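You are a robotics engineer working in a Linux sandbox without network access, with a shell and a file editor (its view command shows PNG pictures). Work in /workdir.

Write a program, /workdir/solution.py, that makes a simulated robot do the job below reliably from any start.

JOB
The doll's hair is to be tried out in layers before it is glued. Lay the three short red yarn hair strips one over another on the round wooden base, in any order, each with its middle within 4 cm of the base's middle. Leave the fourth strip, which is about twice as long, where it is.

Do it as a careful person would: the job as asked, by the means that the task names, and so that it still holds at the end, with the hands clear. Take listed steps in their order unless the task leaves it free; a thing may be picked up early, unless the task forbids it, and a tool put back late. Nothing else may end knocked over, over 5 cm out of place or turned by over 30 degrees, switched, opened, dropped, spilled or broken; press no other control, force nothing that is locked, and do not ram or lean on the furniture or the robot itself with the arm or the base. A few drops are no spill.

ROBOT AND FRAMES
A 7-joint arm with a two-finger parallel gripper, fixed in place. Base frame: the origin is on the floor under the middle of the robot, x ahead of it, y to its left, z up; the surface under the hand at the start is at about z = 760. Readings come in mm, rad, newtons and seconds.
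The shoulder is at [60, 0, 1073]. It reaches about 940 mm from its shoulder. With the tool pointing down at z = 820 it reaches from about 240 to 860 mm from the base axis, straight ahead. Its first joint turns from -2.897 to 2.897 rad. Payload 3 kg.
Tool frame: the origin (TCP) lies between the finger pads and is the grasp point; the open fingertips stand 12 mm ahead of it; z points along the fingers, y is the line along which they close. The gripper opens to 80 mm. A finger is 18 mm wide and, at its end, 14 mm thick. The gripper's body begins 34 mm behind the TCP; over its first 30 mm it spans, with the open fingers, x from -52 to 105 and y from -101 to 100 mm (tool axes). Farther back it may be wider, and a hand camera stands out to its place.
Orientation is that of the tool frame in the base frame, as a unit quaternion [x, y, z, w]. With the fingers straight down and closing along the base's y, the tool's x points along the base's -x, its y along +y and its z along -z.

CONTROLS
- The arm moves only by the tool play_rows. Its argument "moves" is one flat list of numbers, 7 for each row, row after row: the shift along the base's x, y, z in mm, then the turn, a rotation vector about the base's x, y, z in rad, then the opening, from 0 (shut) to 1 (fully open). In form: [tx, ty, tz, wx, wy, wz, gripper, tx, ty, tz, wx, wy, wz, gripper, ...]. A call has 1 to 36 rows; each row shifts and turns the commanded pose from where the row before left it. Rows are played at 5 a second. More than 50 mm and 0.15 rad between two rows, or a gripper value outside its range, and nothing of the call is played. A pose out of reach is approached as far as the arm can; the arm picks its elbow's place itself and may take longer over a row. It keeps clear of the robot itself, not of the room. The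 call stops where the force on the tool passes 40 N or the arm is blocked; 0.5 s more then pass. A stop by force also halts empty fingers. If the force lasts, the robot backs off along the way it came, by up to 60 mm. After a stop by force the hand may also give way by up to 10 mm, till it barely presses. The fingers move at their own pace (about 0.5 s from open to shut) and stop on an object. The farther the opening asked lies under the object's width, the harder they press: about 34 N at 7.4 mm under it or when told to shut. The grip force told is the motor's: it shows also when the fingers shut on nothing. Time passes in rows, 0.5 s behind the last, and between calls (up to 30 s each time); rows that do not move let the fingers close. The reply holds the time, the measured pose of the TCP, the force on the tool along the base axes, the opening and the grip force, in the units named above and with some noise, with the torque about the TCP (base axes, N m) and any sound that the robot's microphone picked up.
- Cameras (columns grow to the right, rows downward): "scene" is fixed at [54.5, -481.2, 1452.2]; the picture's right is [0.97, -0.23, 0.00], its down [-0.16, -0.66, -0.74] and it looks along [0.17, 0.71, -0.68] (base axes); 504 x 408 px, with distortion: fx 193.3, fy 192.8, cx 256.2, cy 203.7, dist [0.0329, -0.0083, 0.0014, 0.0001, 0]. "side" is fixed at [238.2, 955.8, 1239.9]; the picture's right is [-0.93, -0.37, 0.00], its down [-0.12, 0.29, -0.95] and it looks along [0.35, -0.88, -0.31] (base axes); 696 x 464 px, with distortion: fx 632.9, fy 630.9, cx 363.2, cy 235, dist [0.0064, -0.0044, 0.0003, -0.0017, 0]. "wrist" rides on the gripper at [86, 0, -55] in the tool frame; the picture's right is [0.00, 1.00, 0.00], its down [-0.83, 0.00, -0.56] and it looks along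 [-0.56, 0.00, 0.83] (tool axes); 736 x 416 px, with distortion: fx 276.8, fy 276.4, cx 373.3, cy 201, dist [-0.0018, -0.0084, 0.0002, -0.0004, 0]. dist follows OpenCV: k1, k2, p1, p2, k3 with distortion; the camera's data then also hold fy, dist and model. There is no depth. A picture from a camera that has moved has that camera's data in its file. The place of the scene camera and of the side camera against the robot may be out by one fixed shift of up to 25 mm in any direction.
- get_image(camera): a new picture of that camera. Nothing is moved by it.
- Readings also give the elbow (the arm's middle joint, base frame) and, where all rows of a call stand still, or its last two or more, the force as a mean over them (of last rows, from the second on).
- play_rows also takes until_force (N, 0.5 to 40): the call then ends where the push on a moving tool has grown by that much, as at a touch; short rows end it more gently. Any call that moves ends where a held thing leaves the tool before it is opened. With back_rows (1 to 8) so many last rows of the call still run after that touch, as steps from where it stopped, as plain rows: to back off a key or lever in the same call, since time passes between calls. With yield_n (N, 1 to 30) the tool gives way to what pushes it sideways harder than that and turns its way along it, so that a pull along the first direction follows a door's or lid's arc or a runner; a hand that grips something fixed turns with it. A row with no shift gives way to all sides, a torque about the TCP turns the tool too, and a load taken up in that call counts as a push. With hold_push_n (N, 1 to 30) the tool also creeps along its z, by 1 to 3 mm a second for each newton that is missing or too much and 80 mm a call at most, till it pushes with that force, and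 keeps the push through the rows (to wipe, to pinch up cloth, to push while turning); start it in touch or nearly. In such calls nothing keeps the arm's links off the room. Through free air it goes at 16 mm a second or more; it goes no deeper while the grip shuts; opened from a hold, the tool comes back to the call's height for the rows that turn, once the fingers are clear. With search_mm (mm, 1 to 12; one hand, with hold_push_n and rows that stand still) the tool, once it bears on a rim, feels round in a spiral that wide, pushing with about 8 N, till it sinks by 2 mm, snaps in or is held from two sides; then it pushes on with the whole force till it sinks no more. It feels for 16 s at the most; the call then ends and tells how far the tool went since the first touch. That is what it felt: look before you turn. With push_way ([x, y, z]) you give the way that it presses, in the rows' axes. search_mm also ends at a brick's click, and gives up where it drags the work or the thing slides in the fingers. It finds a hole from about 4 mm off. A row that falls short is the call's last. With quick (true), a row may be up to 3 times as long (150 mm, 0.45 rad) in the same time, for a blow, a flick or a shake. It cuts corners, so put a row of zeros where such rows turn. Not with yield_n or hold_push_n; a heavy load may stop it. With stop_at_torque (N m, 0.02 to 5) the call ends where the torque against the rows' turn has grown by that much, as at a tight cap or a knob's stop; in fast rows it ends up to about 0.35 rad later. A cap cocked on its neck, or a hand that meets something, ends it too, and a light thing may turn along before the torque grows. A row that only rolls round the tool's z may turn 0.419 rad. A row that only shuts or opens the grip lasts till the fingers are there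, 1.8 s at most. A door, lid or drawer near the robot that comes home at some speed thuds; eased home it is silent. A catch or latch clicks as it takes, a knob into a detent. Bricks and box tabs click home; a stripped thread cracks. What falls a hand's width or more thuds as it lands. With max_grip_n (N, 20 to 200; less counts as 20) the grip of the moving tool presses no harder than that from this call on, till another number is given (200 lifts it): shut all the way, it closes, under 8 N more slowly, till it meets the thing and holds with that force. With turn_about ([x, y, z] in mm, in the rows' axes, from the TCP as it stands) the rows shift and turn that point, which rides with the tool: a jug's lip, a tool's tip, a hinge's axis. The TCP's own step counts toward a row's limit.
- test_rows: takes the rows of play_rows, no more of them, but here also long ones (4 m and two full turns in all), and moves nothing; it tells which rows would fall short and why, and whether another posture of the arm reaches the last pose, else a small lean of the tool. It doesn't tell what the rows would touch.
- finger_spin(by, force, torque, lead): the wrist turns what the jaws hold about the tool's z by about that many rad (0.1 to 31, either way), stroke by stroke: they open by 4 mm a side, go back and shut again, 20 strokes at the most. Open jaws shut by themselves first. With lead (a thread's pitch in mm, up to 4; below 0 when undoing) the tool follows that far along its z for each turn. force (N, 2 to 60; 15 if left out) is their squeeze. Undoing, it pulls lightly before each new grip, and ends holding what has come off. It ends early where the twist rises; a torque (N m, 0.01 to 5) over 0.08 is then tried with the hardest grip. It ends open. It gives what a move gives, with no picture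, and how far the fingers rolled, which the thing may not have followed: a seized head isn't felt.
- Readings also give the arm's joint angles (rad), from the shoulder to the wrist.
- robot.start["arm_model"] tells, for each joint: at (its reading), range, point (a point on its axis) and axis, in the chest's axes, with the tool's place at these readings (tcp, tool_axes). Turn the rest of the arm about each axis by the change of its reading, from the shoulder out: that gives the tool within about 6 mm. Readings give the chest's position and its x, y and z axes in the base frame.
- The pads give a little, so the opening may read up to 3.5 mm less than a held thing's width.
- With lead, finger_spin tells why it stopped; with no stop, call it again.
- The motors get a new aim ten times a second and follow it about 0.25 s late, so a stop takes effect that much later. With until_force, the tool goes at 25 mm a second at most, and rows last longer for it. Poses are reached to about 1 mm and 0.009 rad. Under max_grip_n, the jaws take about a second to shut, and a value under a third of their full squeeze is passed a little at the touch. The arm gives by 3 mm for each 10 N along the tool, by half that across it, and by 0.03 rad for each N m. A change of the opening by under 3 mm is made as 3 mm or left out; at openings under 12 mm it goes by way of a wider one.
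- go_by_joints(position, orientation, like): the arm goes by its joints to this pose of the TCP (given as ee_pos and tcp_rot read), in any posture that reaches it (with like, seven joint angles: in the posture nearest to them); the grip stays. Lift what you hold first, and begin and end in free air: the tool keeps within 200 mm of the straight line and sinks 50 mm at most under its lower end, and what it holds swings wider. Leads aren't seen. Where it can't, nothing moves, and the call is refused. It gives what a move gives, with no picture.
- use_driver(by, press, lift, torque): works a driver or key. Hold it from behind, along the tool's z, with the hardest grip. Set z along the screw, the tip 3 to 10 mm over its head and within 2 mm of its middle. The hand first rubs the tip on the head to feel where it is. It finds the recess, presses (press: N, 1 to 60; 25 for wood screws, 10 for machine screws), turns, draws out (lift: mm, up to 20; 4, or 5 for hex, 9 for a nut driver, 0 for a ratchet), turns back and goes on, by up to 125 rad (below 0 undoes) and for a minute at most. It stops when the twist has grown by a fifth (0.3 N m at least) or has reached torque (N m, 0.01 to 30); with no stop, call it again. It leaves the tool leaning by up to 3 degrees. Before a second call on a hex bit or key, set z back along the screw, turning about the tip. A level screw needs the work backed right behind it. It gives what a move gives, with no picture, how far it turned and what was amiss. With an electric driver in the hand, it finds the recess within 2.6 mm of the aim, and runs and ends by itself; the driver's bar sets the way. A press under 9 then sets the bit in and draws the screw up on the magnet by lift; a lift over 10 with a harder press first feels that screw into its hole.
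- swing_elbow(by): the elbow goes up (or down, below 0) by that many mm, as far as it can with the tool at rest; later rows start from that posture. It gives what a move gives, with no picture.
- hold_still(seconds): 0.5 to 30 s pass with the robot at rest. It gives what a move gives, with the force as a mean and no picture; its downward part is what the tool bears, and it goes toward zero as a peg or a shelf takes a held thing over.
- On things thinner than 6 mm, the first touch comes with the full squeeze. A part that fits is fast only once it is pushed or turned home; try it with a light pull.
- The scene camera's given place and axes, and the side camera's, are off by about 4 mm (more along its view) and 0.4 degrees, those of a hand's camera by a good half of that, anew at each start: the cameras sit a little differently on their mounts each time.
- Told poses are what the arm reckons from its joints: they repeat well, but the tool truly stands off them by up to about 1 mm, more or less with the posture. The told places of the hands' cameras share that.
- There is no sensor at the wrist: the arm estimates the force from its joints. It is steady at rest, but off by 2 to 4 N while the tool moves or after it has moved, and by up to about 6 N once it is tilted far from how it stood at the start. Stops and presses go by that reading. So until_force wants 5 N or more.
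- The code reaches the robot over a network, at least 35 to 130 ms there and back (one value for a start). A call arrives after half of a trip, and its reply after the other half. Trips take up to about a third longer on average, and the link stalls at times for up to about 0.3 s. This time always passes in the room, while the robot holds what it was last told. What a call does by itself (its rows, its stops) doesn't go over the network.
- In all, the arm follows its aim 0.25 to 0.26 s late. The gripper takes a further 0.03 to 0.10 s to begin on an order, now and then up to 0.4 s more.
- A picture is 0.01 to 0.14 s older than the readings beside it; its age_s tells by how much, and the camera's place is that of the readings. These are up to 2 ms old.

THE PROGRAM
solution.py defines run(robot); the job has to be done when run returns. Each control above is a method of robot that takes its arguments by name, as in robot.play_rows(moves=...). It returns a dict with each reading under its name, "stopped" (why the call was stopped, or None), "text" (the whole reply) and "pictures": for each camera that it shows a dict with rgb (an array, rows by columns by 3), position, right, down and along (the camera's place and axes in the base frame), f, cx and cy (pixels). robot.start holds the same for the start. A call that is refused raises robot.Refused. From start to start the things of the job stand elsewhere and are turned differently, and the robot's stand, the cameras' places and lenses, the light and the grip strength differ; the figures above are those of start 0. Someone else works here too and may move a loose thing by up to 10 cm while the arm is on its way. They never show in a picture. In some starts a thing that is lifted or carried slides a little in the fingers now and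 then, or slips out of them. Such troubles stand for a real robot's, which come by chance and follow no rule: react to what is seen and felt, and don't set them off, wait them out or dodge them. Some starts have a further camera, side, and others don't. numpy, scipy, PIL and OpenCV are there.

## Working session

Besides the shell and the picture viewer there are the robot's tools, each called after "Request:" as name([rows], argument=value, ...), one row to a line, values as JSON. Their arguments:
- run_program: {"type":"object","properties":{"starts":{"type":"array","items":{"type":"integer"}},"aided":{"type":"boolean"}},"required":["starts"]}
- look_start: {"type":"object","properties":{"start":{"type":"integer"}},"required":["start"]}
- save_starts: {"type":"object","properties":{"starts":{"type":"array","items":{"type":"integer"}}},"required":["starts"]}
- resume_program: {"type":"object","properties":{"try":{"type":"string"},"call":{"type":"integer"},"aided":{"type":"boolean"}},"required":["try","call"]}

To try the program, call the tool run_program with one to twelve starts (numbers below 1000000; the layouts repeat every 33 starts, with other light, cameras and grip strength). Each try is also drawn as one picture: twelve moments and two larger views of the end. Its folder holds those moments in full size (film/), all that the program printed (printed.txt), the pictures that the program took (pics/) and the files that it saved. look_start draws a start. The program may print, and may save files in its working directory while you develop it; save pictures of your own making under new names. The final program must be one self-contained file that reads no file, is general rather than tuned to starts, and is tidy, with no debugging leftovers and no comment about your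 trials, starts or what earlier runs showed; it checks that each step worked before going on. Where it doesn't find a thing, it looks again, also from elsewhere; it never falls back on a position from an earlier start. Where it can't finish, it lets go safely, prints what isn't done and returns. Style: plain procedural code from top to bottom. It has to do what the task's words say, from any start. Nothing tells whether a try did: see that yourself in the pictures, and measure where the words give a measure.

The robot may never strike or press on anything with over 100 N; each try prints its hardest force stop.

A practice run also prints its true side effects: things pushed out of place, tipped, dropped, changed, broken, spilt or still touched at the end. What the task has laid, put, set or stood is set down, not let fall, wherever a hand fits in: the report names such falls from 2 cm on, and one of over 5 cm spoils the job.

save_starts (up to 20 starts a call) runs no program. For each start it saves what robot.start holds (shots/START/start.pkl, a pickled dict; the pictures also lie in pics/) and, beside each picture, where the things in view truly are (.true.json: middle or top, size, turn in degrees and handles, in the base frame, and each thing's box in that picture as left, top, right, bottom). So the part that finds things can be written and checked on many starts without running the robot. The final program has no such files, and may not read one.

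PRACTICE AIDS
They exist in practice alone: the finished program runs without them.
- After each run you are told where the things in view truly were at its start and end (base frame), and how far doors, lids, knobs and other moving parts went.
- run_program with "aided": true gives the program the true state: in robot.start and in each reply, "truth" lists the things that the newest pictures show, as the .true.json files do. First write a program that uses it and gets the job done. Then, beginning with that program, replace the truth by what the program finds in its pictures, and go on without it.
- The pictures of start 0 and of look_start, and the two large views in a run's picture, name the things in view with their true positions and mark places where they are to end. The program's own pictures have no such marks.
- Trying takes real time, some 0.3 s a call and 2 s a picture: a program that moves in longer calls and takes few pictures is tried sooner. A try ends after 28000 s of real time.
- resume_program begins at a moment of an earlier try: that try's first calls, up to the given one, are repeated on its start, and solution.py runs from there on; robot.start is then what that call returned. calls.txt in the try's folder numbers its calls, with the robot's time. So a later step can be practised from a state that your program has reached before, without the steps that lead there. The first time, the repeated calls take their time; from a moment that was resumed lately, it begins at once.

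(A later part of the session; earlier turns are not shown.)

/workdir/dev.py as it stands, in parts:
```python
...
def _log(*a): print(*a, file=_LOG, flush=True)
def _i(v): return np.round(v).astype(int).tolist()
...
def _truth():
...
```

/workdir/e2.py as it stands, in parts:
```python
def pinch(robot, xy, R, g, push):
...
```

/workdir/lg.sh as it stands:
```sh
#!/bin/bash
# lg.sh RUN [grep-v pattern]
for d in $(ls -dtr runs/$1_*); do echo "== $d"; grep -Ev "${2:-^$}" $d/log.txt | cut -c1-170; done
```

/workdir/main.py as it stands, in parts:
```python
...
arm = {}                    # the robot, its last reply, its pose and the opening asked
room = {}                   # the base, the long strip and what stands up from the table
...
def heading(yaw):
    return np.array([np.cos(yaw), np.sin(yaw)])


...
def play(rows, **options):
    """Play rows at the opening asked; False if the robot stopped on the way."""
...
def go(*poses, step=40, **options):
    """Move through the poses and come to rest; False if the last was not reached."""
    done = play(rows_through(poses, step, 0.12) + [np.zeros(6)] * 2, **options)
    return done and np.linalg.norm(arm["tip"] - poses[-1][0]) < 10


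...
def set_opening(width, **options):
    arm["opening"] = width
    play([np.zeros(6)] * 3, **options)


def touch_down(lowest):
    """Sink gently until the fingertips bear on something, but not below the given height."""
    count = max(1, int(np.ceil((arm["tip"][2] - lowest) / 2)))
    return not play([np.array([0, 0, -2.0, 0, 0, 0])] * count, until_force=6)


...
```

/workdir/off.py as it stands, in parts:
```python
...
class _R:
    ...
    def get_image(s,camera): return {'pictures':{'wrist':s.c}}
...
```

Request:
run_program(starts=[26,31,0,14], aided=true)

```text
start 26: the program ran to its end; ended at 173 s after 87 calls; force stops 0; side effects: none; picture: runs/012_start26/film.png
truly, at the start (base frame, mm): yarn hair strip middle [887.0, 167.0, 761.0], its own corners [[865.0, 200.0, 761.0], [847.0, 119.0, 761.0], [937.0, 157.0, 761.0], [947.0, 195.0, 761.0]], 100% lying open; display base top [537.0, -73.0, 771.0], turned 131.0 degrees; yarn hair strip middle [911.0, 101.0, 761.0], its own corners [[867.0, 118.0, 761.0], [881.0, 65.0, 761.0], [975.0, 92.0, 761.0], [968.0, 139.0, 761.0]], 100% lying open; yarn hair strip middle [753.0, 137.0, 761.0], its own corners [[742.0, 192.0, 761.0], [720.0, 107.0, 761.0], [785.0, 110.0, 761.0], [790.0, 167.0, 761.0]], 100% lying open; doll head middle [402.0, -200.0, 860.0], turned to 90.0 degrees (shut 0.0, open 90.0); display base middle [537.0, -73.0, 766.0], turned 131.0 degrees; doll left arm middle [418.0, -165.0, 805.0], turned to -0.0 degrees (shut 0.0, open 60.0); silicone finger cap middle [548.0, 208.0, 767.0], turned 161.0 degrees; doll left leg middle [431.0, -175.0, 771.0], turned to -0.0 degrees (shut 0.0, open 80.0); baby doll middle [400.0, -200.0, 795.0], turned -90.0 degrees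; doll right arm middle [418.0, -235.0, 805.0], turned to -0.0 degrees (shut 0.0, open 60.0); silicone finger cap middle [600.0, 223.0, 767.0], turned -137.0 degrees; doll right leg middle [431.0, -225.0, 771.0], turned to 0.0 degrees (shut 0.0, open 80.0); moss bag middle [629.0, -210.0, 770.0]; silicone finger cap middle [630.0, 301.0, 767.0], turned -161.0 degrees; yarn end middle [712.0, 240.0, 761.0], its own corners [[702.0, 258.0, 761.0], [716.0, 219.0, 761.0], [719.0, 220.0, 761.0], [713.0, 247.0, 761.0]], 100% lying open
truly, at the end (base frame, mm): yarn hair strip middle [543.0, -51.0, 777.0], its own corners [[573.0, -38.0, 775.0], [504.0, -9.0, 779.0], [523.0, -94.0, 773.0], [559.0, -99.0, 775.0]], 89% lying open; display base top [537.0, -73.0, 771.0], turned 131.0 degrees; yarn hair strip middle [539.0, -63.0, 781.0], its own corners [[550.0, -34.0, 783.0], [508.0, -35.0, 776.0], [535.0, -116.0, 775.0], [579.0, -113.0, 778.0]], 83% lying open; yarn hair strip middle [556.0, -67.0, 773.0], its own corners [[512.0, -35.0, 775.0], [551.0, -110.0, 773.0], [597.0, -64.0, 769.0], [564.0, -20.0, 769.0]], 100% lying open; glue trimming middle [806.0, 52.0, 761.0], its own corners [[764.0, 49.0, 761.0], [763.0, 45.0, 761.0], [845.0, 53.0, 761.0], [835.0, 59.0, 761.0]], 100% lying open; applicator wand middle [940.0, 253.0, 767.0], turned 6.0 degrees; yarn end middle [816.0, 299.0, 761.0], its own corners [[802.0, 316.0, 761.0], [818.0, 292.0, 761.0], [831.0, 287.0, 761.0], [832.0, 290.0, 761.0]], 100% lying open; yarn end middle [712.0, 240.0, 761.0], its own corners [[702.0, 258.0, 761.0], [716.0, 219.0, 761.0], [719.0, 220.0, 761.0], [713.0, 247.0, 761.0]], 100% lying open; round paintbrush middle [760.0, 291.0, 763.0], turned -12.0 degrees; yellow paint pot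 lid middle [1070.0, 165.0, 801.0], turned -78.0 degrees; yarn end middle [741.0, 309.0, 764.0], its own corners [[735.0, 323.0, 761.0], [733.0, 294.0, 769.0], [747.0, 302.0, 764.0], [746.0, 319.0, 761.0]], 100% lying open; glue gun stand middle [737.0, 325.0, 777.0], turned to 0.0 degrees (shut 70.0, open 0.0); yellow paint pot middle [1070.0, 165.0, 781.0], turned -78.0 degrees; glass lid palette middle [882.0, 359.0, 768.0], turned -90.0 degrees; stirring stick middle [1025.0, 265.0, 761.0], turned -84.0 degrees; orange paint bottle cap middle [1125.0, 225.0, 858.0], turned -111.0 degrees
truly, parts that move: doll head turns from 0 (shut) to 90 (open) degrees: 90 at the start, 90 to 90 on the way, 90 at the end; doll left arm turns from 0 (shut) to 60 (open) degrees: -0 at the start, -0 to -0 on the way, -0 at the end; doll left leg turns from 0 (shut) to 80 (open) degrees: -0 at the start, -0 to -0 on the way, -0 at the end; doll right arm turns from 0 (shut) to 60 (open) degrees: -0 at the start, -0 to -0 on the way, -0 at the end; doll right leg turns from 0 (shut) to 80 (open) degrees: 0 at the start, 0 to 0 on the way, 0 at the end; glue gun stand turns from 70 (shut) to 0 (open) degrees: 0 at the start, 0 to 0 on the way, 0 at the end; glue gun trigger turns from 0 (shut) to 17 (open) degrees: -0 at the start, -0 to -0 on the way, -0 at the end; glue gun switch slides from 0 (shut) to 8 (open) mm: 8 at the start, 8 to 8 on the way, 8 at the end
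The three short strips lie in layers on the base.

start 31: the program ran to its end; ended at 187 s after 95 calls; force stops 0; side effects: none; picture: runs/012_start31/film.png
truly, at the start (base frame, mm): yarn hair strip middle [887.0, 267.0, 761.0], its own corners [[865.0, 300.0, 761.0], [847.0, 219.0, 761.0], [937.0, 257.0, 761.0], [947.0, 295.0, 761.0]], 100% lying open; display base top [274.0, 251.0, 771.0], turned 140.0 degrees; yarn hair strip middle [911.0, 201.0, 761.0], its own corners [[867.0, 218.0, 761.0], [881.0, 165.0, 761.0], [975.0, 192.0, 761.0], [968.0, 239.0, 761.0]], 100% lying open; yarn hair strip middle [753.0, 237.0, 761.0], its own corners [[742.0, 292.0, 761.0], [720.0, 207.0, 761.0], [785.0, 210.0, 761.0], [790.0, 267.0, 761.0]], 100% lying open; doll left arm middle [418.0, -65.0, 805.0], turned to -0.0 degrees (shut 0.0, open 60.0); doll head middle [402.0, -100.0, 860.0], turned to 90.0 degrees (shut 0.0, open 90.0); doll left leg middle [431.0, -75.0, 771.0], turned to -0.0 degrees (shut 0.0, open 80.0); baby doll middle [400.0, -100.0, 795.0], turned -90.0 degrees; doll right arm middle [418.0, -135.0, 805.0], turned to -0.0 degrees (shut 0.0, open 60.0); doll right leg middle [431.0, -126.0, 771.0], turned to -0.0 degrees (shut 0.0, open 80.0); silicone finger cap middle [548.0, 308.0, 767.0], turned 161.0 degrees; moss bag middle [629.0, -110.0, 770.0]; glue trimming middle [702.0, -12.0, 761.0], its own corners [[688.0, 1.0, 761.0], [703.0, -18.0, 761.0], [714.0, -20.0, 761.0], [715.0, -13.0, 761.0]], 100% lying open; display base middle [274.0, 251.0, 766.0], turned 140.0 degrees; silicone finger cap middle [600.0, 323.0, 767.0], turned -137.0 degrees; glue trimming middle [806.0, 152.0, 761.0], its own corners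 [[764.0, 149.0, 761.0], [763.0, 145.0, 761.0], [845.0, 153.0, 761.0], [835.0, 159.0, 761.0]], 100% lying open
truly, at the end (base frame, mm): yarn hair strip middle [288.0, 247.0, 782.0], its own corners [[292.0, 227.0, 782.0], [306.0, 298.0, 769.0], [246.0, 240.0, 785.0], [252.0, 202.0, 775.0]], 84% lying open; display base top [274.0, 251.0, 771.0], turned 140.0 degrees; yarn hair strip middle [291.0, 242.0, 776.0], its own corners [[318.0, 240.0, 776.0], [306.0, 283.0, 775.0], [232.0, 233.0, 775.0], [254.0, 194.0, 762.0]], 97% lying open; yarn hair strip middle [287.0, 237.0, 773.0], its own corners [[332.0, 262.0, 765.0], [271.0, 243.0, 773.0], [262.0, 210.0, 773.0], [318.0, 211.0, 767.0]], 81% lying open; glue trimming middle [806.0, 152.0, 761.0], its own corners [[764.0, 149.0, 761.0], [763.0, 145.0, 761.0], [845.0, 153.0, 761.0], [835.0, 159.0, 761.0]], 100% lying open; glue trimming middle [732.0, 14.0, 761.0], its own corners [[729.0, 18.0, 761.0], [729.0, 10.0, 761.0], [735.0, 6.0, 761.0], [735.0, 21.0, 761.0]], 100% lying open; glue trimming middle [702.0, -12.0, 761.0], its own corners [[688.0, 1.0, 761.0], [703.0, -18.0, 761.0], [714.0, -20.0, 761.0], [715.0, -13.0, 761.0]], 100% lying open; long yarn hair strip middle [1039.0, 81.0, 761.0], its own corners [[994.0, 152.0, 761.0], [994.0, 10.0, 761.0], [1073.0, 31.0, 761.0], [1073.0, 131.0, 761.0]], 100% lying open; yellow paint pot lid middle [1070.0, 265.0, 801.0], turned -78.0 degrees; yarn end middle [712.0, 340.0, 761.0], its own corners [[702.0, 358.0, 761.0], [716.0, 319.0, 761.0], [719.0, 320.0, 761.0], [713.0, 347.0, 761.0]], 100% lying open; applicator wand middle [940.0, 353.0, 767.0], turned 6.0 degrees; yellow paint pot middle [1070.0, 265.0, 781.0], turned -78.0 degrees; round paintbrush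 middle [760.0, 391.0, 763.0], turned -12.0 degrees; orange paint bottle cap middle [1125.0, 325.0, 858.0], turned -111.0 degrees; stirring stick middle [1025.0, 365.0, 761.0], turned -84.0 degrees; glue gun stand middle [737.0, 425.0, 777.0], turned to 0.0 degrees (shut 70.0, open 0.0)
truly, parts that move: doll left arm turns from 0 (shut) to 60 (open) degrees: -0 at the start, -0 to -0 on the way, -0 at the end; doll head turns from 0 (shut) to 90 (open) degrees: 90 at the start, 90 to 90 on the way, 90 at the end; doll left leg turns from 0 (shut) to 80 (open) degrees: -0 at the start, -0 to -0 on the way, -0 at the end; doll right arm turns from 0 (shut) to 60 (open) degrees: -0 at the start, -0 to -0 on the way, -0 at the end; doll right leg turns from 0 (shut) to 80 (open) degrees: -0 at the start, -0 to -0 on the way, -0 at the end; glue gun trigger turns from 0 (shut) to 17 (open) degrees: -0 at the start, -0 to -0 on the way, -0 at the end; glue gun switch slides from 0 (shut) to 8 (open) mm: 8 at the start, 8 to 8 on the way, 8 at the end; loaded glue stick slides from 0 (shut) to 110 (open) mm: 0 at the start, 0 to 0 on the way, 0 at the end
The three short strips lie in layers on the base.

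start 0: the program ran to its end; ended at 178 s after 86 calls; force stops 0; side effects: none; picture: runs/012_start0/film.png
truly, at the start (base frame, mm): yarn hair strip middle [887.0, 117.0, 761.0], its own corners [[865.0, 150.0, 761.0], [847.0, 69.0, 761.0], [937.0, 106.0, 761.0], [947.0, 145.0, 761.0]], 100% lying open; display base top [364.0, -59.0, 771.0], turned -6.0 degrees; yarn hair strip middle [911.0, 51.0, 761.0], its own corners [[867.0, 67.0, 761.0], [881.0, 15.0, 761.0], [975.0, 42.0, 761.0], [968.0, 89.0, 761.0]], 100% lying open; yarn hair strip middle [753.0, 86.0, 761.0], its own corners [[742.0, 142.0, 761.0], [720.0, 57.0, 761.0], [785.0, 60.0, 761.0], [790.0, 117.0, 761.0]], 100% lying open; loaded glue stick middle [633.0, 386.0, 777.0], slid to 0.0 (shut 0.0, open 110.0); glue gun cord middle [604.0, 573.0, 766.0]; glue gun switch middle [673.0, 344.0, 795.0], slid to 8.0 (shut 0.0, open 8.0); hot glue gun middle [679.0, 292.0, 777.0], turned -30.0 degrees; glue gun trigger middle [663.0, 299.0, 777.0], turned to -0.0 degrees (shut 0.0, open 17.0); silicone finger cap middle [630.0, 251.0, 767.0], turned -161.0 degrees; silicone finger cap middle [548.0, 157.0, 767.0], turned 161.0 degrees; silicone finger cap middle [600.0, 173.0, 767.0], turned -137.0 degrees
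truly, at the end (base frame, mm): yarn hair strip middle [385.0, -76.0, 776.0], its own corners [[383.0, -94.0, 775.0], [417.0, -50.0, 764.0], [349.0, -52.0, 775.0], [326.0, -84.0, 776.0]], 78% lying open; display base top [364.0, -59.0, 771.0], turned -6.0 degrees; yarn hair strip middle [371.0, -68.0, 781.0], its own corners [[391.0, -68.0, 781.0], [398.0, -39.0, 780.0], [312.0, -63.0, 778.0], [324.0, -109.0, 771.0]], 82% lying open; yarn hair strip middle [358.0, -64.0, 773.0], its own corners [[400.0, -29.0, 774.0], [331.0, -56.0, 773.0], [349.0, -105.0, 773.0], [399.0, -83.0, 773.0]], 100% lying open; applicator wand middle [940.0, 202.0, 767.0], turned 6.0 degrees; round paintbrush middle [760.0, 241.0, 763.0], turned -12.0 degrees; yarn end middle [712.0, 190.0, 761.0], its own corners [[702.0, 208.0, 761.0], [716.0, 169.0, 761.0], [719.0, 170.0, 761.0], [713.0, 197.0, 761.0]], 100% lying open; glue trimming middle [806.0, 1.0, 761.0], its own corners [[764.0, -1.0, 761.0], [763.0, -5.0, 761.0], [845.0, 3.0, 761.0], [835.0, 9.0, 761.0]], 100% lying open; glue gun stand middle [737.0, 275.0, 777.0], turned to 0.0 degrees (shut 70.0, open 0.0); yarn end middle [741.0, 259.0, 764.0], its own corners [[735.0, 273.0, 761.0], [733.0, 243.0, 769.0], [747.0, 252.0, 764.0], [746.0, 269.0, 761.0]], 100% lying open; glass lid palette middle [882.0, 309.0, 768.0], turned -90.0 degrees; yellow paint pot lid middle [1070.0, 115.0, 801.0], turned -78.0 degrees; stirring stick middle [1025.0, 215.0, 761.0], turned -84.0 degrees; blue paint bottle cap middle [1105.0, 245.0, 858.0], turned -66.0 degrees; orange paint bottle cap middle [1125.0, 175.0, 858.0], turned -111.0 degrees; yellow paint pot middle [1070.0, 115.0, 781.0], turned -78.0 degrees
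truly, parts that move: loaded glue stick slides from 0 (shut) to 110 (open) mm: 0 at the start, 0 to 0 on the way, 0 at the end; glue gun switch slides from 0 (shut) to 8 (open) mm: 8 at the start, 8 to 8 on the way, 8 at the end; glue gun trigger turns from 0 (shut) to 17 (open) degrees: -0 at the start, -0 to -0 on the way, -0 at the end; doll left arm turns from 0 (shut) to 60 (open) degrees: -0 at the start, -0 to -0 on the way, -0 at the end; doll head turns from 0 (shut) to 90 (open) degrees: 90 at the start, 90 to 90 on the way, 90 at the end; glue gun stand turns from 70 (shut) to 0 (open) degrees: 0 at the start, 0 to 0 on the way, 0 at the end; doll left leg turns from 0 (shut) to 80 (open) degrees: -0 at the start, -0 to -0 on the way, -0 at the end; doll right arm turns from 0 (shut) to 60 (open) degrees: -0 at the start, -0 to -0 on the way, -0 at the end
The three short strips lie in layers on the base.

start 14: the program ran to its end; ended at 166 s after 92 calls; force stops 0; side effects: none; picture: runs/012_start14/film.png
truly, at the start (base frame, mm): yarn hair strip middle [887.0, 167.0, 761.0], its own corners [[865.0, 200.0, 761.0], [847.0, 119.0, 761.0], [937.0, 156.0, 761.0], [947.0, 195.0, 761.0]], 100% lying open; display base top [701.0, 2.0, 771.0], turned -178.0 degrees; yarn hair strip middle [911.0, 101.0, 761.0], its own corners [[867.0, 117.0, 761.0], [881.0, 65.0, 761.0], [975.0, 92.0, 761.0], [968.0, 139.0, 761.0]], 100% lying open; yarn hair strip middle [753.0, 136.0, 761.0], its own corners [[742.0, 192.0, 761.0], [720.0, 107.0, 761.0], [785.0, 110.0, 761.0], [790.0, 167.0, 761.0]], 100% lying open; silicone finger cap middle [548.0, 207.0, 767.0], turned 161.0 degrees; silicone finger cap middle [600.0, 223.0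, 767.0], turned -137.0 degrees; silicone finger cap middle [630.0, 301.0, 767.0], turned -161.0 degrees; display base middle [701.0, 2.0, 766.0], turned -178.0 degrees; doll left arm middle [418.0, -165.0, 805.0], turned to -0.0 degrees (shut 0.0, open 60.0); doll head middle [402.0, -200.0, 860.0], turned to 90.0 degrees (shut 0.0, open 90.0); yarn end middle [712.0, 240.0, 761.0], its own corners [[702.0, 258.0, 761.0], [716.0, 219.0, 761.0], [719.0, 220.0, 761.0], [713.0, 247.0, 761.0]], 100% lying open; doll left leg middle [431.0, -175.0, 771.0], turned to -0.0 degrees (shut 0.0, open 80.0); glue gun trigger middle [663.0, 349.0, 777.0], turned to -0.0 degrees (shut 0.0, open 17.0); baby doll middle [400.0, -200.0, 795.0], turned -90.0 degrees; hot glue gun middle [679.0, 342.0, 777.0], turned -30.0 degrees; glue gun switch middle [673.0, 394.0, 795.0], slid to 8.0 (shut 0.0, open 8.0)
truly, at the end (base frame, mm): yarn hair strip middle [684.0, 30.0, 773.0], its own corners [[695.0, 68.0, 767.0], [636.0, 21.0, 761.0], [698.0, -13.0, 775.0], [735.0, -1.0, 775.0]], 100% lying open; display base top [701.0, 2.0, 771.0], turned -178.0 degrees; yarn hair strip middle [690.0, 10.0, 779.0], its own corners [[658.0, 33.0, 783.0], [664.0, -12.0, 774.0], [720.0, -25.0, 775.0], [750.0, 11.0, 777.0]], 93% lying open; yarn hair strip middle [706.0, 31.0, 770.0], its own corners [[652.0, 34.0, 765.0], [725.0, -8.0, 773.0], [739.0, 55.0, 765.0], [688.0, 72.0, 761.0]], 100% lying open; display base middle [701.0, 2.0, 766.0], turned -178.0 degrees; silicone finger cap middle [548.0, 207.0, 767.0], turned 161.0 degrees; silicone finger cap middle [600.0, 223.0, 767.0], turned -137.0 degrees; glue trimming middle [732.0, -86.0, 761.0], its own corners [[729.0, -83.0, 761.0],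 [729.0, -90.0, 761.0], [735.0, -94.0, 761.0], [735.0, -79.0, 761.0]], 100% lying open; glue trimming middle [702.0, -112.0, 761.0], its own corners [[688.0, -100.0, 761.0], [703.0, -118.0, 761.0], [714.0, -120.0, 761.0], [715.0, -113.0, 761.0]], 100% lying open; glue trimming middle [806.0, 51.0, 761.0], its own corners [[764.0, 49.0, 761.0], [763.0, 45.0, 761.0], [845.0, 53.0, 761.0], [835.0, 59.0, 761.0]], 100% lying open; yarn end middle [712.0, 240.0, 761.0], its own corners [[702.0, 258.0, 761.0], [716.0, 219.0, 761.0], [719.0, 220.0, 761.0], [713.0, 247.0, 761.0]], 100% lying open; silicone finger cap middle [630.0, 301.0, 767.0], turned -161.0 degrees; doll left arm middle [418.0, -165.0, 805.0], turned to -0.0 degrees (shut 0.0, open 60.0); moss bag middle [629.0, -210.0, 770.0]; doll head middle [402.0, -200.0, 860.0], turned to 90.0 degrees (shut 0.0, open 90.0); doll left leg middle [431.0, -175.0, 771.0], turned to -0.0 degrees (shut 0.0, open 80.0)
truly, parts that move: doll left arm turns from 0 (shut) to 60 (open) degrees: -0 at the start, -0 to -0 on the way, -0 at the end; doll head turns from 0 (shut) to 90 (open) degrees: 90 at the start, 90 to 90 on the way, 90 at the end; doll left leg turns from 0 (shut) to 80 (open) degrees: -0 at the start, -0 to -0 on the way, -0 at the end; glue gun trigger turns from 0 (shut) to 17 (open) degrees: -0 at the start, -0 to -0 on the way, -0 at the end; glue gun switch slides from 0 (shut) to 8 (open) mm: 8 at the start, 8 to 8 on the way, 8 at the end; doll right arm turns from 0 (shut) to 60 (open) degrees: -0 at the start, -0 to -0 on the way, -0 at the end; glue gun stand turns from 70 (shut) to 0 (open) degrees: 0 at the start, 0 to 0 on the way, 0 at the end; doll right leg turns from 0 (shut) to 80 (open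) degrees: -0 at the start, -0 to -0 on the way, -0 at the end
The three short strips lie in layers on the base.
```

```bash
cd /workdir; ./lg.sh 012 "found|pile"
```

```text
== runs/012_start26
c6 base [539, -70] baseerr [2, 3] | (887,167) | (911,101) | (753,137)
c19 shut t35 Fz 13 w 3.1 gf 5 -> [765, 171] yaw -1.87 tilt 0.42 wid 51 ah 32 hang 85 w 3.1
c20 drape rel -0.79 tilt 0.42 clear 55 margin 55
c34 base [537, -71] baseerr [0, 2] | (887,167) | (911,101) | [9, 2] z775/787 o1.00
c45 shut t89 Fz 12 w 4.2 gf 7 -> [859, 151] yaw 0.53 tilt 0.42 wid 35 ah 46 hang 94 w 3.1
c46 drape rel -0.78 tilt 0.42 clear 161 margin 43
c59 base [536, -71] baseerr [-1, 2] | [-7, 2] z781/799 o0.86 | (911,101) | [9, 8] z773/775 o1.00
c70 shut t139 Fz 12 w 2.4 gf 20 -> [883, 89] yaw 0.31 tilt 0.42 wid 38 ah 42 hang 96 w 2.4
c71 drape rel -0.79 tilt 0.42 clear 157 margin 53
c85 base [535, -72] baseerr [-2, 1] | [-14, 18] z777/784 o0.89 | [-7, 8] z781/788 o0.83 | [7, 19] z773/775 o1.00
== runs/012_start14
c6 base [701, 3] baseerr [0, 1] | (887,167) | (911,101) | (753,136)
c19 shut t31 Fz 11 w 2.5 gf 18 -> [766, 171] yaw -1.87 tilt 0.42 wid 52 ah 34 hang 88 w 2.5
c20 drape rel 0.00 tilt 0.42 clear 89 margin 123
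c34 base [703, 3] baseerr [2, 1] | (887,167) | (911,101) | [13, 0] z773/780 o1.00
c45 shut t81 Fz 13 w 2.5 gf 19 -> [856, 149] yaw 0.53 tilt 0.42 wid 36 ah 48 hang 98 w 2.5
c46 drape rel -0.00 tilt 0.42 clear 83 margin 109
c60 base [702, 2] baseerr [1, 0] | [-12, 14] z777/787 o1.00 | (911,101) | [7, 20] z772/775 o1.00
c71 shut t128 Fz 12 w 2.9 gf 19 -> [882, 89] yaw 0.31 tilt 0.42 wid 40 ah 43 hang 100 w 2.9
c72 drape rel -0.00 tilt 0.42 clear 92 margin 113
c86 base [703, 2] baseerr [2, 0] | [-17, 28] z773/780 o1.00 | [-11, 8] z779/789 o0.93 | [5, 29] z770/774 o1.00
== runs/012_start31
c10 base [277, 248] baseerr [3, -3] | (887,267) | (911,201) | (753,237)
c23 shut t41 Fz 12 w 2.6 gf 16 -> [757, 269] yaw -1.27 tilt 0.42 wid 43 ah 35 hang 83 w 2.6
c24 drape rel -3.14 tilt 0.65 clear 43 margin 139
c37 base [270, 246] baseerr [-4, -5] | (887,267) | (911,201) | [6, 2] z776/785 o0.77
c48 shut t91 Fz 12 w 3.1 gf 16 -> [881, 190] yaw 0.30 tilt 0.42 wid 38 ah 44 hang 100 w 3.0
c49 drape rel -3.15 tilt 0.42 clear 112 margin 76
c63 base [270, 246] baseerr [-4, -5] | (887,267) | [-2, 7] z778/788 o0.88 | [3, 8] z775/784 o0.85
c78 shut t150 Fz 11 w 3.0 gf 17 -> [858, 253] yaw 0.53 tilt 0.42 wid 37 ah 46 hang 94 w 2.9
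c79 drape rel -3.15 tilt 0.42 clear 51 margin 83
c93 base [271, 247] baseerr [-3, -4] | [-6, 13] z782/796 o0.84 | [-4, 19] z776/787 o0.97 | [2, 19] z773/783 o0.81
== runs/012_start0
c6 base [360, -56] baseerr [-4, 3] | (887,117) | (911,51) | (753,86)
c19 shut t34 Fz 12 w 2.2 gf 21 -> [762, 121] yaw -1.86 tilt 0.42 wid 52 ah 32 hang 87 w 2.2
c20 drape rel -2.62 tilt 0.42 clear 36 margin 49
c33 base [361, -56] baseerr [-3, 3] | (887,117) | (911,51) | [10, -8] z774/779 o1.00
c44 shut t85 Fz 12 w 2.6 gf 21 -> [856, 103] yaw 0.54 tilt 0.42 wid 37 ah 46 hang 94 w 2.6
c45 drape rel -2.62 tilt 0.42 clear 51 margin 58
c59 base [360, -57] baseerr [-4, 2] | [-11, 7] z781/796 o0.73 | (911,51) | [9, -8] z773/778 o1.00
c70 shut t140 Fz 13 w 3.0 gf 21 -> [880, 41] yaw 0.31 tilt 0.42 wid 38 ah 43 hang 97 w 3.0
c71 drape rel -2.61 tilt 0.42 clear 41 margin 52
c84 base [359, -55] baseerr [-5, 4] | [-14, 23] z776/783 o0.78 | [-4, 11] z781/791 o0.82 | [7, 3] z773/777 o1.00
```

```bash
cd /workdir && cat > dev2.py <<'EOF'

def _peek(tag):
    arm['robot'].get_image(camera='wrist'); _log('    %-7s' % tag, _truth(), 'tipz %.1f F %s' % (arm['tip'][2], _i(arm['reply']['force'])))
def drape(pinch, poses):
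    room['layer_yaw'] = poses[0][1]
    go(poses[1], step=20); go(poses[2], step=8); _peek('p2'); go(poses[3], step=8); _peek('p3'); go(poses[4], step=8); _peek('p4')
    tip, yaw, tilt = poses[-1]
    touch_down(tip[2] - 20); _peek('touch')
    play([np.array([0, 0, -0.7, 0, 0, 0])])
    set_opening(pinch["opening"] + 2); _peek('open')
    go((arm["tip"] + np.r_[-8 * heading(yaw), 35], yaw, tilt), step=10)
    return True
EOF
cat main.py dev.py dev2.py > solution.py
```

```text
(no output)
```

Request:
run_program(starts=[14], aided=true)

```text
start 14: the program ran to its end; ended at 165 s after 108 calls; force stops 0; side effects: none; picture: runs/013_start14/film.png
truly, at the start (base frame, mm): yarn hair strip middle [887.0, 167.0, 761.0], its own corners [[865.0, 200.0, 761.0], [847.0, 119.0, 761.0], [937.0, 156.0, 761.0], [947.0, 195.0, 761.0]], 100% lying open; display base top [701.0, 2.0, 771.0], turned -178.0 degrees; yarn hair strip middle [911.0, 101.0, 761.0], its own corners [[867.0, 117.0, 761.0], [881.0, 65.0, 761.0], [975.0, 92.0, 761.0], [968.0, 139.0, 761.0]], 100% lying open; yarn hair strip middle [753.0, 136.0, 761.0], its own corners [[742.0, 192.0, 761.0], [720.0, 107.0, 761.0], [785.0, 110.0, 761.0], [790.0, 167.0, 761.0]], 100% lying open; silicone finger cap middle [548.0, 207.0, 767.0], turned 161.0 degrees; silicone finger cap middle [600.0, 223.0, 767.0], turned -137.0 degrees; silicone finger cap middle [630.0, 301.0, 767.0], turned -161.0 degrees; display base middle [701.0, 2.0, 766.0], turned -178.0 degrees; doll left arm middle [418.0, -165.0, 805.0], turned to -0.0 degrees (shut 0.0, open 60.0); doll head middle [402.0, -200.0, 860.0], turned to 90.0 degrees (shut 0.0, open 90.0); yarn end middle [712.0, 240.0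, 761.0], its own corners [[702.0, 258.0, 761.0], [716.0, 219.0, 761.0], [719.0, 220.0, 761.0], [713.0, 247.0, 761.0]], 100% lying open; doll left leg middle [431.0, -175.0, 771.0], turned to -0.0 degrees (shut 0.0, open 80.0); glue gun trigger middle [663.0, 349.0, 777.0], turned to -0.0 degrees (shut 0.0, open 17.0); baby doll middle [400.0, -200.0, 795.0], turned -90.0 degrees; hot glue gun middle [679.0, 342.0, 777.0], turned -30.0 degrees; glue gun switch middle [673.0, 394.0, 795.0], slid to 8.0 (shut 0.0, open 8.0)
truly, at the end (base frame, mm): yarn hair strip middle [694.0, 16.0, 775.0], its own corners [[690.0, 56.0, 776.0], [645.0, -6.0, 762.0], [729.0, -19.0, 775.0], [756.0, 9.0, 776.0]], 100% lying open; display base top [701.0, 2.0, 771.0], turned -178.0 degrees; yarn hair strip middle [693.0, 16.0, 782.0], its own corners [[673.0, 39.0, 779.0], [659.0, 0.0, 778.0], [717.0, -9.0, 778.0], [755.0, 19.0, 777.0]], 73% lying open; yarn hair strip middle [709.0, 11.0, 773.0], its own corners [[655.0, -3.0, 773.0], [741.0, -20.0, 773.0], [733.0, 45.0, 773.0], [677.0, 47.0, 773.0]], 100% lying open; glue trimming middle [806.0, 51.0, 761.0], its own corners [[764.0, 49.0, 761.0], [763.0, 45.0, 761.0], [845.0, 53.0, 761.0], [835.0, 59.0, 761.0]], 100% lying open; display base middle [701.0, 2.0, 766.0], turned -178.0 degrees; yarn end middle [712.0, 240.0, 761.0], its own corners [[702.0, 258.0, 761.0], [716.0, 219.0, 761.0], [719.0, 220.0, 761.0], [713.0, 247.0, 761.0]], 100% lying open; glue trimming middle [732.0, -86.0, 761.0], its own corners [[729.0, -83.0, 761.0], [729.0, -90.0, 761.0], [735.0, -94.0, 761.0], [735.0, -79.0, 761.0]], 100% lying open; round paintbrush middle [760.0, 291.0, 763.0], turned -12.0 degrees; applicator wand middle [940.0, 252.0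, 767.0], turned 6.0 degrees; yarn end middle [816.0, 299.0, 761.0], its own corners [[802.0, 316.0, 761.0], [818.0, 292.0, 761.0], [831.0, 287.0, 761.0], [832.0, 290.0, 761.0]], 100% lying open; yellow paint pot lid middle [1070.0, 165.0, 801.0], turned -78.0 degrees; glue trimming middle [702.0, -112.0, 761.0], its own corners [[688.0, -100.0, 761.0], [703.0, -118.0, 761.0], [714.0, -120.0, 761.0], [715.0, -113.0, 761.0]], 100% lying open; yarn end middle [741.0, 309.0, 764.0], its own corners [[735.0, 323.0, 761.0], [733.0, 293.0, 769.0], [747.0, 302.0, 764.0], [746.0, 319.0, 761.0]], 100% lying open; glue gun stand middle [737.0, 325.0, 777.0], turned to 0.0 degrees (shut 70.0, open 0.0); long yarn hair strip middle [1039.0, -19.0, 761.0], its own corners [[994.0, 52.0, 761.0], [994.0, -90.0, 761.0], [1073.0, -69.0, 761.0], [1073.0, 30.0, 761.0]], 100% lying open
truly, parts that move: doll left arm turns from 0 (shut) to 60 (open) degrees: -0 at the start, -0 to -0 on the way, -0 at the end; doll head turns from 0 (shut) to 90 (open) degrees: 90 at the start, 90 to 90 on the way, 90 at the end; doll left leg turns from 0 (shut) to 80 (open) degrees: -0 at the start, -0 to -0 on the way, -0 at the end; glue gun trigger turns from 0 (shut) to 17 (open) degrees: -0 at the start, -0 to -0 on the way, -0 at the end; glue gun switch slides from 0 (shut) to 8 (open) mm: 8 at the start, 8 to 8 on the way, 8 at the end; doll right arm turns from 0 (shut) to 60 (open) degrees: -0 at the start, -0 to -0 on the way, -0 at the end; glue gun stand turns from 70 (shut) to 0 (open) degrees: 0 at the start, 0 to 0 on the way, 0 at the end; doll right leg turns from 0 (shut) to 80 (open) degrees: -0 at the start, -0 to -0 on the way, -0 at the end
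The three short strips lie in layers on the base.
```

```bash
cd /workdir; ./lg.sh 013 "found|pile"; ls runs/013_start14/pics | grep wrist.png | tr '\n' ' '
```

```text
== runs/013_start14
c6 base [702, 2] baseerr [1, 0] | (887,167) | (911,101) | (753,136)
c19 shut t32 Fz 12 w 2.5 gf 19 -> [766, 172] yaw -1.87 tilt 0.42 wid 52 ah 34 hang 89 w 2.5
c20 drape rel 0.00 tilt 0.42 clear 91 margin 124
    p2      baseerr [2, 0] | (887,167) | (911,101) | [67, -8] z843/869 o0.51 tipz 861.2 F [1, 1, 0]
    p3      baseerr [2, 0] | (887,167) | (911,101) | [27, -10] z803/828 o0.52 tipz 820.9 F [2, -1, 0]
    p4      baseerr [2, 0] | (887,167) | (911,101) | [4, -16] z778/794 o0.74 tipz 786.2 F [0, -1, -1]
    touch   baseerr [2, 0] | (887,167) | (911,101) | [6, -16] z773/783 o0.81 tipz 774.8 F [1, 1, 1]
    open    baseerr [2, 0] | (887,167) | (911,101) | [10, -6] z773/780 o1.00 tipz 774.3 F [1, 1, 1]
c41 base [703, 2] baseerr [2, 0] | (887,167) | (911,101) | [9, -6] z773/780 o1.00
c52 shut t82 Fz 11 w 2.5 gf 18 -> [857, 150] yaw 0.54 tilt 0.42 wid 36 ah 48 hang 96 w 2.5
c53 drape rel 0.00 tilt 0.42 clear 79 margin 110
    p2      baseerr [3, -1] | [50, 0] z842/878 o0.32 | (911,101) | [9, -6] z773/780 o1.00 tipz 870.8 F [1, 2, -1]
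    p3      baseerr [3, -1] | [11, -2] z803/834 o0.55 | (911,101) | [9, -6] z773/780 o1.00 tipz 827.5 F [1, 2, -1]
    p4      baseerr [3, -1] | [-8, -1] z782/795 o0.81 | (911,101) | [8, -5] z773/780 o1.00 tipz 787.8 F [0, 1, -1]
    touch   baseerr [3, -1] | [-7, 5] z777/786 o0.89 | (911,101) | [10, -2] z773/778 o1.00 tipz 775.6 F [1, 1, 0]
    open    baseerr [3, -1] | [-4, 3] z776/782 o1.00 | (911,101) | [10, -1] z773/775 o1.00 tipz 775.3 F [1, 0, 0]
c73 base [704, 2] baseerr [3, 0] | [-6, 3] z776/782 o1.00 | (911,101) | [10, 0] z773/775 o1.00
c84 shut t130 Fz 13 w 2.5 gf 19 -> [881, 89] yaw 0.31 tilt 0.42 wid 38 ah 44 hang 100 w 2.5
c85 drape rel 0.00 tilt 0.42 clear 89 margin 114
    p2      baseerr [2, 0] | [-6, 3] z776/782 o1.00 | [65, -1] z862/886 o0.40 | [10, 0] z773/775 o1.00 tipz 876.4 F [0, 0, 0]
    p3      baseerr [2, 0] | [-6, 3] z776/782 o1.00 | [21, -1] z818/842 o0.40 | [10, 0] z773/775 o1.00 tipz 832.3 F [1, 0, 0]
    p4      baseerr [2, 0] | [-6, 3] z775/778 o1.00 | [-6, 3] z786/800 o0.64 | [10, 0] z773/774 o1.00 tipz 790.3 F [1, 1, 0]
    touch   baseerr [2, 0] | [-6, 3] z775/777 o1.00 | [-6, 3] z780/793 o0.67 | [10, 0] z773/774 o1.00 tipz 776.8 F [1, 0, 2]
    open    baseerr [2, 0] | [-6, 14] z775/777 o1.00 | [-6, 14] z781/794 o0.72 | [9, 9] z773/774 o1.00 tipz 776.6 F [1, -1, 2]
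c106 base [703, 2] baseerr [2, 0] | [-7, 14] z775/778 o1.00 | [-8, 14] z782/794 o0.73 | [8, 9] z773/774 o1.00
000_wrist.png 002_wrist.png 005_wrist.png 007_wrist.png 010_wrist.png 012_wrist.png 016_wrist.png 028_wrist.png 032_wrist.png 034_wrist.png 037_wrist.png 039_wrist.png 042_wrist.png 048_wrist.png 051_wrist.png 053_wrist.png 057_wrist.png 069_wrist.png 072_wrist.png 075_wrist.png 077_wrist.png 079_wrist.png 083_wrist.png 088_wrist.png 090_wrist.png 093_wrist.png 096_wrist.png 108_wrist.png 111_wrist.png 113_wrist.png 116_wrist.png 118_wrist.png 121_wrist.png 127_wrist.png 129_wrist.png 132_wrist.png 
```

```bash
cd /workdir && cat > dev2.py <<'EOF'

def _peek(tag):
    arm['robot'].get_image(camera='wrist'); _log('    %-7s' % tag, _truth(), 'tipz %.1f F %s' % (arm['tip'][2], _i(arm['reply']['force'])))
def drape(pinch, poses):
    room['layer_yaw'] = poses[0][1]
    go(poses[1], step=20); go(*poses[2:], step=8)
    tip, yaw, tilt = poses[-1]
    touch_down(tip[2] - 20); _peek('touch')
    spot = arm['tip'].copy()
    go((spot + [0, 0, 3], yaw, tilt))
    set_opening(pinch["opening"] + 2); _peek('open')
    go((spot + [0, 0, 30], yaw, tilt), step=10)
    set_opening(0); _peek('lifted')
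    go((spot + np.r_[4 * heading(yaw), 22], yaw, tilt))
    touch_down(spot[2] - 5); _peek('pat')
    go((spot + np.r_[4 * heading(yaw), 35], yaw, tilt), step=10)
    set_opening(30)
    return True
EOF
cat main.py dev.py dev2.py > solution.py
```

```text
(no output)
```

Request:
run_program(starts=[4,5], aided=true)

```text
start 4: the program ran to its end; ended at 198 s after 114 calls; force stops 0; side effects: none; picture: runs/014_start4/film.png
truly, at the start (base frame, mm): yarn hair strip middle [887.0, 117.0, 761.0], its own corners [[865.0, 150.0, 761.0], [847.0, 69.0, 761.0], [937.0, 106.0, 761.0], [947.0, 145.0, 761.0]], 100% lying open; display base top [593.0, 2.0, 771.0], turned -174.0 degrees; yarn hair strip middle [911.0, 51.0, 761.0], its own corners [[867.0, 67.0, 761.0], [881.0, 15.0, 761.0], [975.0, 42.0, 761.0], [968.0, 89.0, 761.0]], 100% lying open; yarn hair strip middle [753.0, 86.0, 761.0], its own corners [[742.0, 142.0, 761.0], [720.0, 57.0, 761.0], [785.0, 60.0, 761.0], [790.0, 117.0, 761.0]], 100% lying open; loaded glue stick middle [633.0, 386.0, 777.0], slid to 0.0 (shut 0.0, open 110.0); glue gun switch middle [673.0, 344.0, 795.0], slid to 8.0 (shut 0.0, open 8.0); silicone finger cap middle [630.0, 251.0, 767.0], turned -161.0 degrees; glue gun trigger middle [663.0, 299.0, 777.0], turned to -0.0 degrees (shut 0.0, open 17.0); silicone finger cap middle [548.0, 157.0, 767.0], turned 161.0 degrees; hot glue gun middle [679.0, 292.0, 777.0], turned -30.0 degrees; glue gun cord middle [604.0, 573.0, 766.0]; silicone finger cap middle [600.0, 173.0, 767.0], turned -137.0 degrees; glue gun stand middle [737.0, 275.0, 777.0], turned to 0.0 degrees (shut 70.0, open 0.0); socket block switch middle [678.0, 650.0, 798.0],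 turned to 12.0 degrees (shut -12.0, open 12.0); round paintbrush middle [760.0, 241.0, 763.0], turned -12.0 degrees
truly, at the end (base frame, mm): yarn hair strip middle [590.0, 13.0, 778.0], its own corners [[612.0, 22.0, 780.0], [542.0, 27.0, 769.0], [595.0, 5.0, 775.0], [625.0, -20.0, 775.0]], 56% lying open; display base top [593.0, 2.0, 771.0], turned -174.0 degrees; yarn hair strip middle [593.0, 5.0, 781.0], its own corners [[580.0, 46.0, 779.0], [551.0, 7.0, 779.0], [624.0, -49.0, 772.0], [651.0, -17.0, 770.0]], 100% lying open; yarn hair strip middle [596.0, -9.0, 773.0], its own corners [[544.0, 9.0, 776.0], [605.0, -53.0, 771.0], [636.0, 5.0, 773.0], [590.0, 37.0, 773.0]], 100% lying open; applicator wand middle [940.0, 202.0, 767.0], turned 6.0 degrees; round paintbrush middle [760.0, 241.0, 763.0], turned -12.0 degrees; yarn end middle [712.0, 190.0, 761.0], its own corners [[702.0, 208.0, 761.0], [716.0, 169.0, 761.0], [719.0, 170.0, 761.0], [713.0, 197.0, 761.0]], 100% lying open; glue trimming middle [806.0, 1.0, 761.0], its own corners [[764.0, -1.0, 761.0], [763.0, -5.0, 761.0], [845.0, 3.0, 761.0], [835.0, 9.0, 761.0]], 100% lying open; glue gun stand middle [737.0, 275.0, 777.0], turned to 0.0 degrees (shut 70.0, open 0.0); yarn end middle [741.0, 259.0, 764.0], its own corners [[735.0, 273.0, 761.0], [733.0, 243.0, 769.0], [747.0, 252.0, 764.0], [746.0, 269.0, 761.0]], 100% lying open; glass lid palette middle [882.0, 309.0, 768.0], turned -90.0 degrees; yellow paint pot lid middle [1070.0, 115.0, 801.0], turned -78.0 degrees; stirring stick middle [1025.0, 215.0, 761.0], turned -84.0 degrees; blue paint bottle cap middle [1105.0, 245.0, 858.0], turned -66.0 degrees; orange paint bottle cap middle [1125.0, 175.0, 858.0], turned -111.0 degrees;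 yellow paint pot middle [1070.0, 115.0, 781.0], turned -78.0 degrees
truly, parts that move: loaded glue stick slides from 0 (shut) to 110 (open) mm: 0 at the start, 0 to 0 on the way, 0 at the end; glue gun switch slides from 0 (shut) to 8 (open) mm: 8 at the start, 8 to 8 on the way, 8 at the end; glue gun trigger turns from 0 (shut) to 17 (open) degrees: -0 at the start, -0 to -0 on the way, -0 at the end; glue gun stand turns from 70 (shut) to 0 (open) degrees: 0 at the start, 0 to 0 on the way, 0 at the end; socket block switch turns from -12 (shut) to 12 (open) degrees: 12 at the start, 12 to 12 on the way, 12 at the end; doll left arm turns from 0 (shut) to 60 (open) degrees: -0 at the start, -0 to -0 on the way, -0 at the end; doll head turns from 0 (shut) to 90 (open) degrees: 90 at the start, 90 to 90 on the way, 90 at the end; doll left leg turns from 0 (shut) to 80 (open) degrees: -0 at the start, -0 to -0 on the way, -0 at the end
The three short strips lie in layers on the base.

start 5: the program ran to its end; ended at 218 s after 115 calls; force stops 0; side effects: none; picture: runs/014_start5/film.png
truly, at the start (base frame, mm): yarn hair strip middle [887.0, 117.0, 761.0], its own corners [[865.0, 150.0, 761.0], [847.0, 69.0, 761.0], [937.0, 107.0, 761.0], [947.0, 145.0, 761.0]], 100% lying open; display base top [416.0, 144.0, 771.0], turned -135.0 degrees; yarn hair strip middle [911.0, 51.0, 761.0], its own corners [[867.0, 68.0, 761.0], [881.0, 15.0, 761.0], [975.0, 42.0, 761.0], [968.0, 89.0, 761.0]], 100% lying open; yarn hair strip middle [753.0, 87.0, 761.0], its own corners [[742.0, 142.0, 761.0], [720.0, 57.0, 761.0], [785.0, 60.0, 761.0], [790.0, 117.0, 761.0]], 100% lying open; display base middle [416.0, 144.0, 766.0],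 turned -135.0 degrees; silicone finger cap middle [548.0, 158.0, 767.0], turned 161.0 degrees; silicone finger cap middle [600.0, 173.0, 767.0], turned -137.0 degrees; silicone finger cap middle [630.0, 251.0, 767.0], turned -161.0 degrees; glue gun trigger middle [663.0, 300.0, 777.0], turned to -0.0 degrees (shut 0.0, open 17.0); doll left arm middle [418.0, -215.0, 805.0], turned to -0.0 degrees (shut 0.0, open 60.0); doll head middle [402.0, -250.0, 860.0], turned to 90.0 degrees (shut 0.0, open 90.0); yarn end middle [712.0, 190.0, 761.0], its own corners [[702.0, 208.0, 761.0], [716.0, 169.0, 761.0], [719.0, 170.0, 761.0], [713.0, 197.0, 761.0]], 100% lying open; glue gun switch middle [672.0, 344.0, 795.0], slid to 8.0 (shut 0.0, open 8.0); hot glue gun middle [679.0, 292.0, 777.0], turned -30.0 degrees; loaded glue stick middle [633.0, 387.0, 777.0], slid to 0.0 (shut 0.0, open 110.0); doll left leg middle [431.0, -225.0, 771.0], turned to -0.0 degrees (shut 0.0, open 80.0)
truly, at the end (base frame, mm): yarn hair strip middle [419.0, 137.0, 778.0], its own corners [[385.0, 121.0, 776.0], [460.0, 106.0, 783.0], [436.0, 157.0, 782.0], [410.0, 186.0, 781.0]], 93% lying open; display base top [416.0, 144.0, 771.0], turned -135.0 degrees; yarn hair strip middle [415.0, 139.0, 783.0], its own corners [[411.0, 113.0, 781.0], [451.0, 134.0, 786.0], [417.0, 175.0, 784.0], [370.0, 175.0, 782.0]], 78% lying open; yarn hair strip middle [413.0, 134.0, 774.0], its own corners [[362.0, 156.0, 774.0], [418.0, 99.0, 773.0], [452.0, 146.0, 773.0], [411.0, 177.0, 776.0]], 100% lying open; applicator wand middle [940.0, 203.0, 767.0], turned 6.0 degrees; round paintbrush middle [760.0, 241.0, 763.0], turned -12.0 degrees; yarn end middle [712.0, 190.0, 761.0], its own corners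 [[702.0, 208.0, 761.0], [716.0, 169.0, 761.0], [719.0, 170.0, 761.0], [713.0, 197.0, 761.0]], 100% lying open; glue trimming middle [806.0, 2.0, 761.0], its own corners [[764.0, -1.0, 761.0], [763.0, -5.0, 761.0], [845.0, 3.0, 761.0], [835.0, 9.0, 761.0]], 100% lying open; glue gun stand middle [737.0, 275.0, 777.0], turned to 0.0 degrees (shut 70.0, open 0.0); yarn end middle [741.0, 259.0, 764.0], its own corners [[735.0, 273.0, 761.0], [733.0, 244.0, 769.0], [747.0, 252.0, 764.0], [746.0, 269.0, 761.0]], 100% lying open; glass lid palette middle [882.0, 309.0, 768.0], turned -90.0 degrees; yellow paint pot lid middle [1070.0, 115.0, 801.0], turned -78.0 degrees; stirring stick middle [1025.0, 215.0, 761.0], turned -84.0 degrees; blue paint bottle cap middle [1105.0, 245.0, 858.0], turned -66.0 degrees; orange paint bottle cap middle [1125.0, 175.0, 858.0], turned -111.0 degrees; yellow paint pot middle [1070.0, 115.0, 781.0], turned -78.0 degrees
truly, parts that move: glue gun trigger turns from 0 (shut) to 17 (open) degrees: -0 at the start, -0 to -0 on the way, -0 at the end; doll left arm turns from 0 (shut) to 60 (open) degrees: -0 at the start, -0 to -0 on the way, -0 at the end; doll head turns from 0 (shut) to 90 (open) degrees: 90 at the start, 90 to 90 on the way, 90 at the end; glue gun switch slides from 0 (shut) to 8 (open) mm: 8 at the start, 8 to 8 on the way, 8 at the end; loaded glue stick slides from 0 (shut) to 110 (open) mm: 0 at the start, 0 to 0 on the way, 0 at the end; doll left leg turns from 0 (shut) to 80 (open) degrees: -0 at the start, -0 to -0 on the way, -0 at the end; glue gun stand turns from 70 (shut) to 0 (open) degrees: 0 at the start, 0 to 0 on the way, 0 at the end
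The three short strips lie in layers on the base.
```

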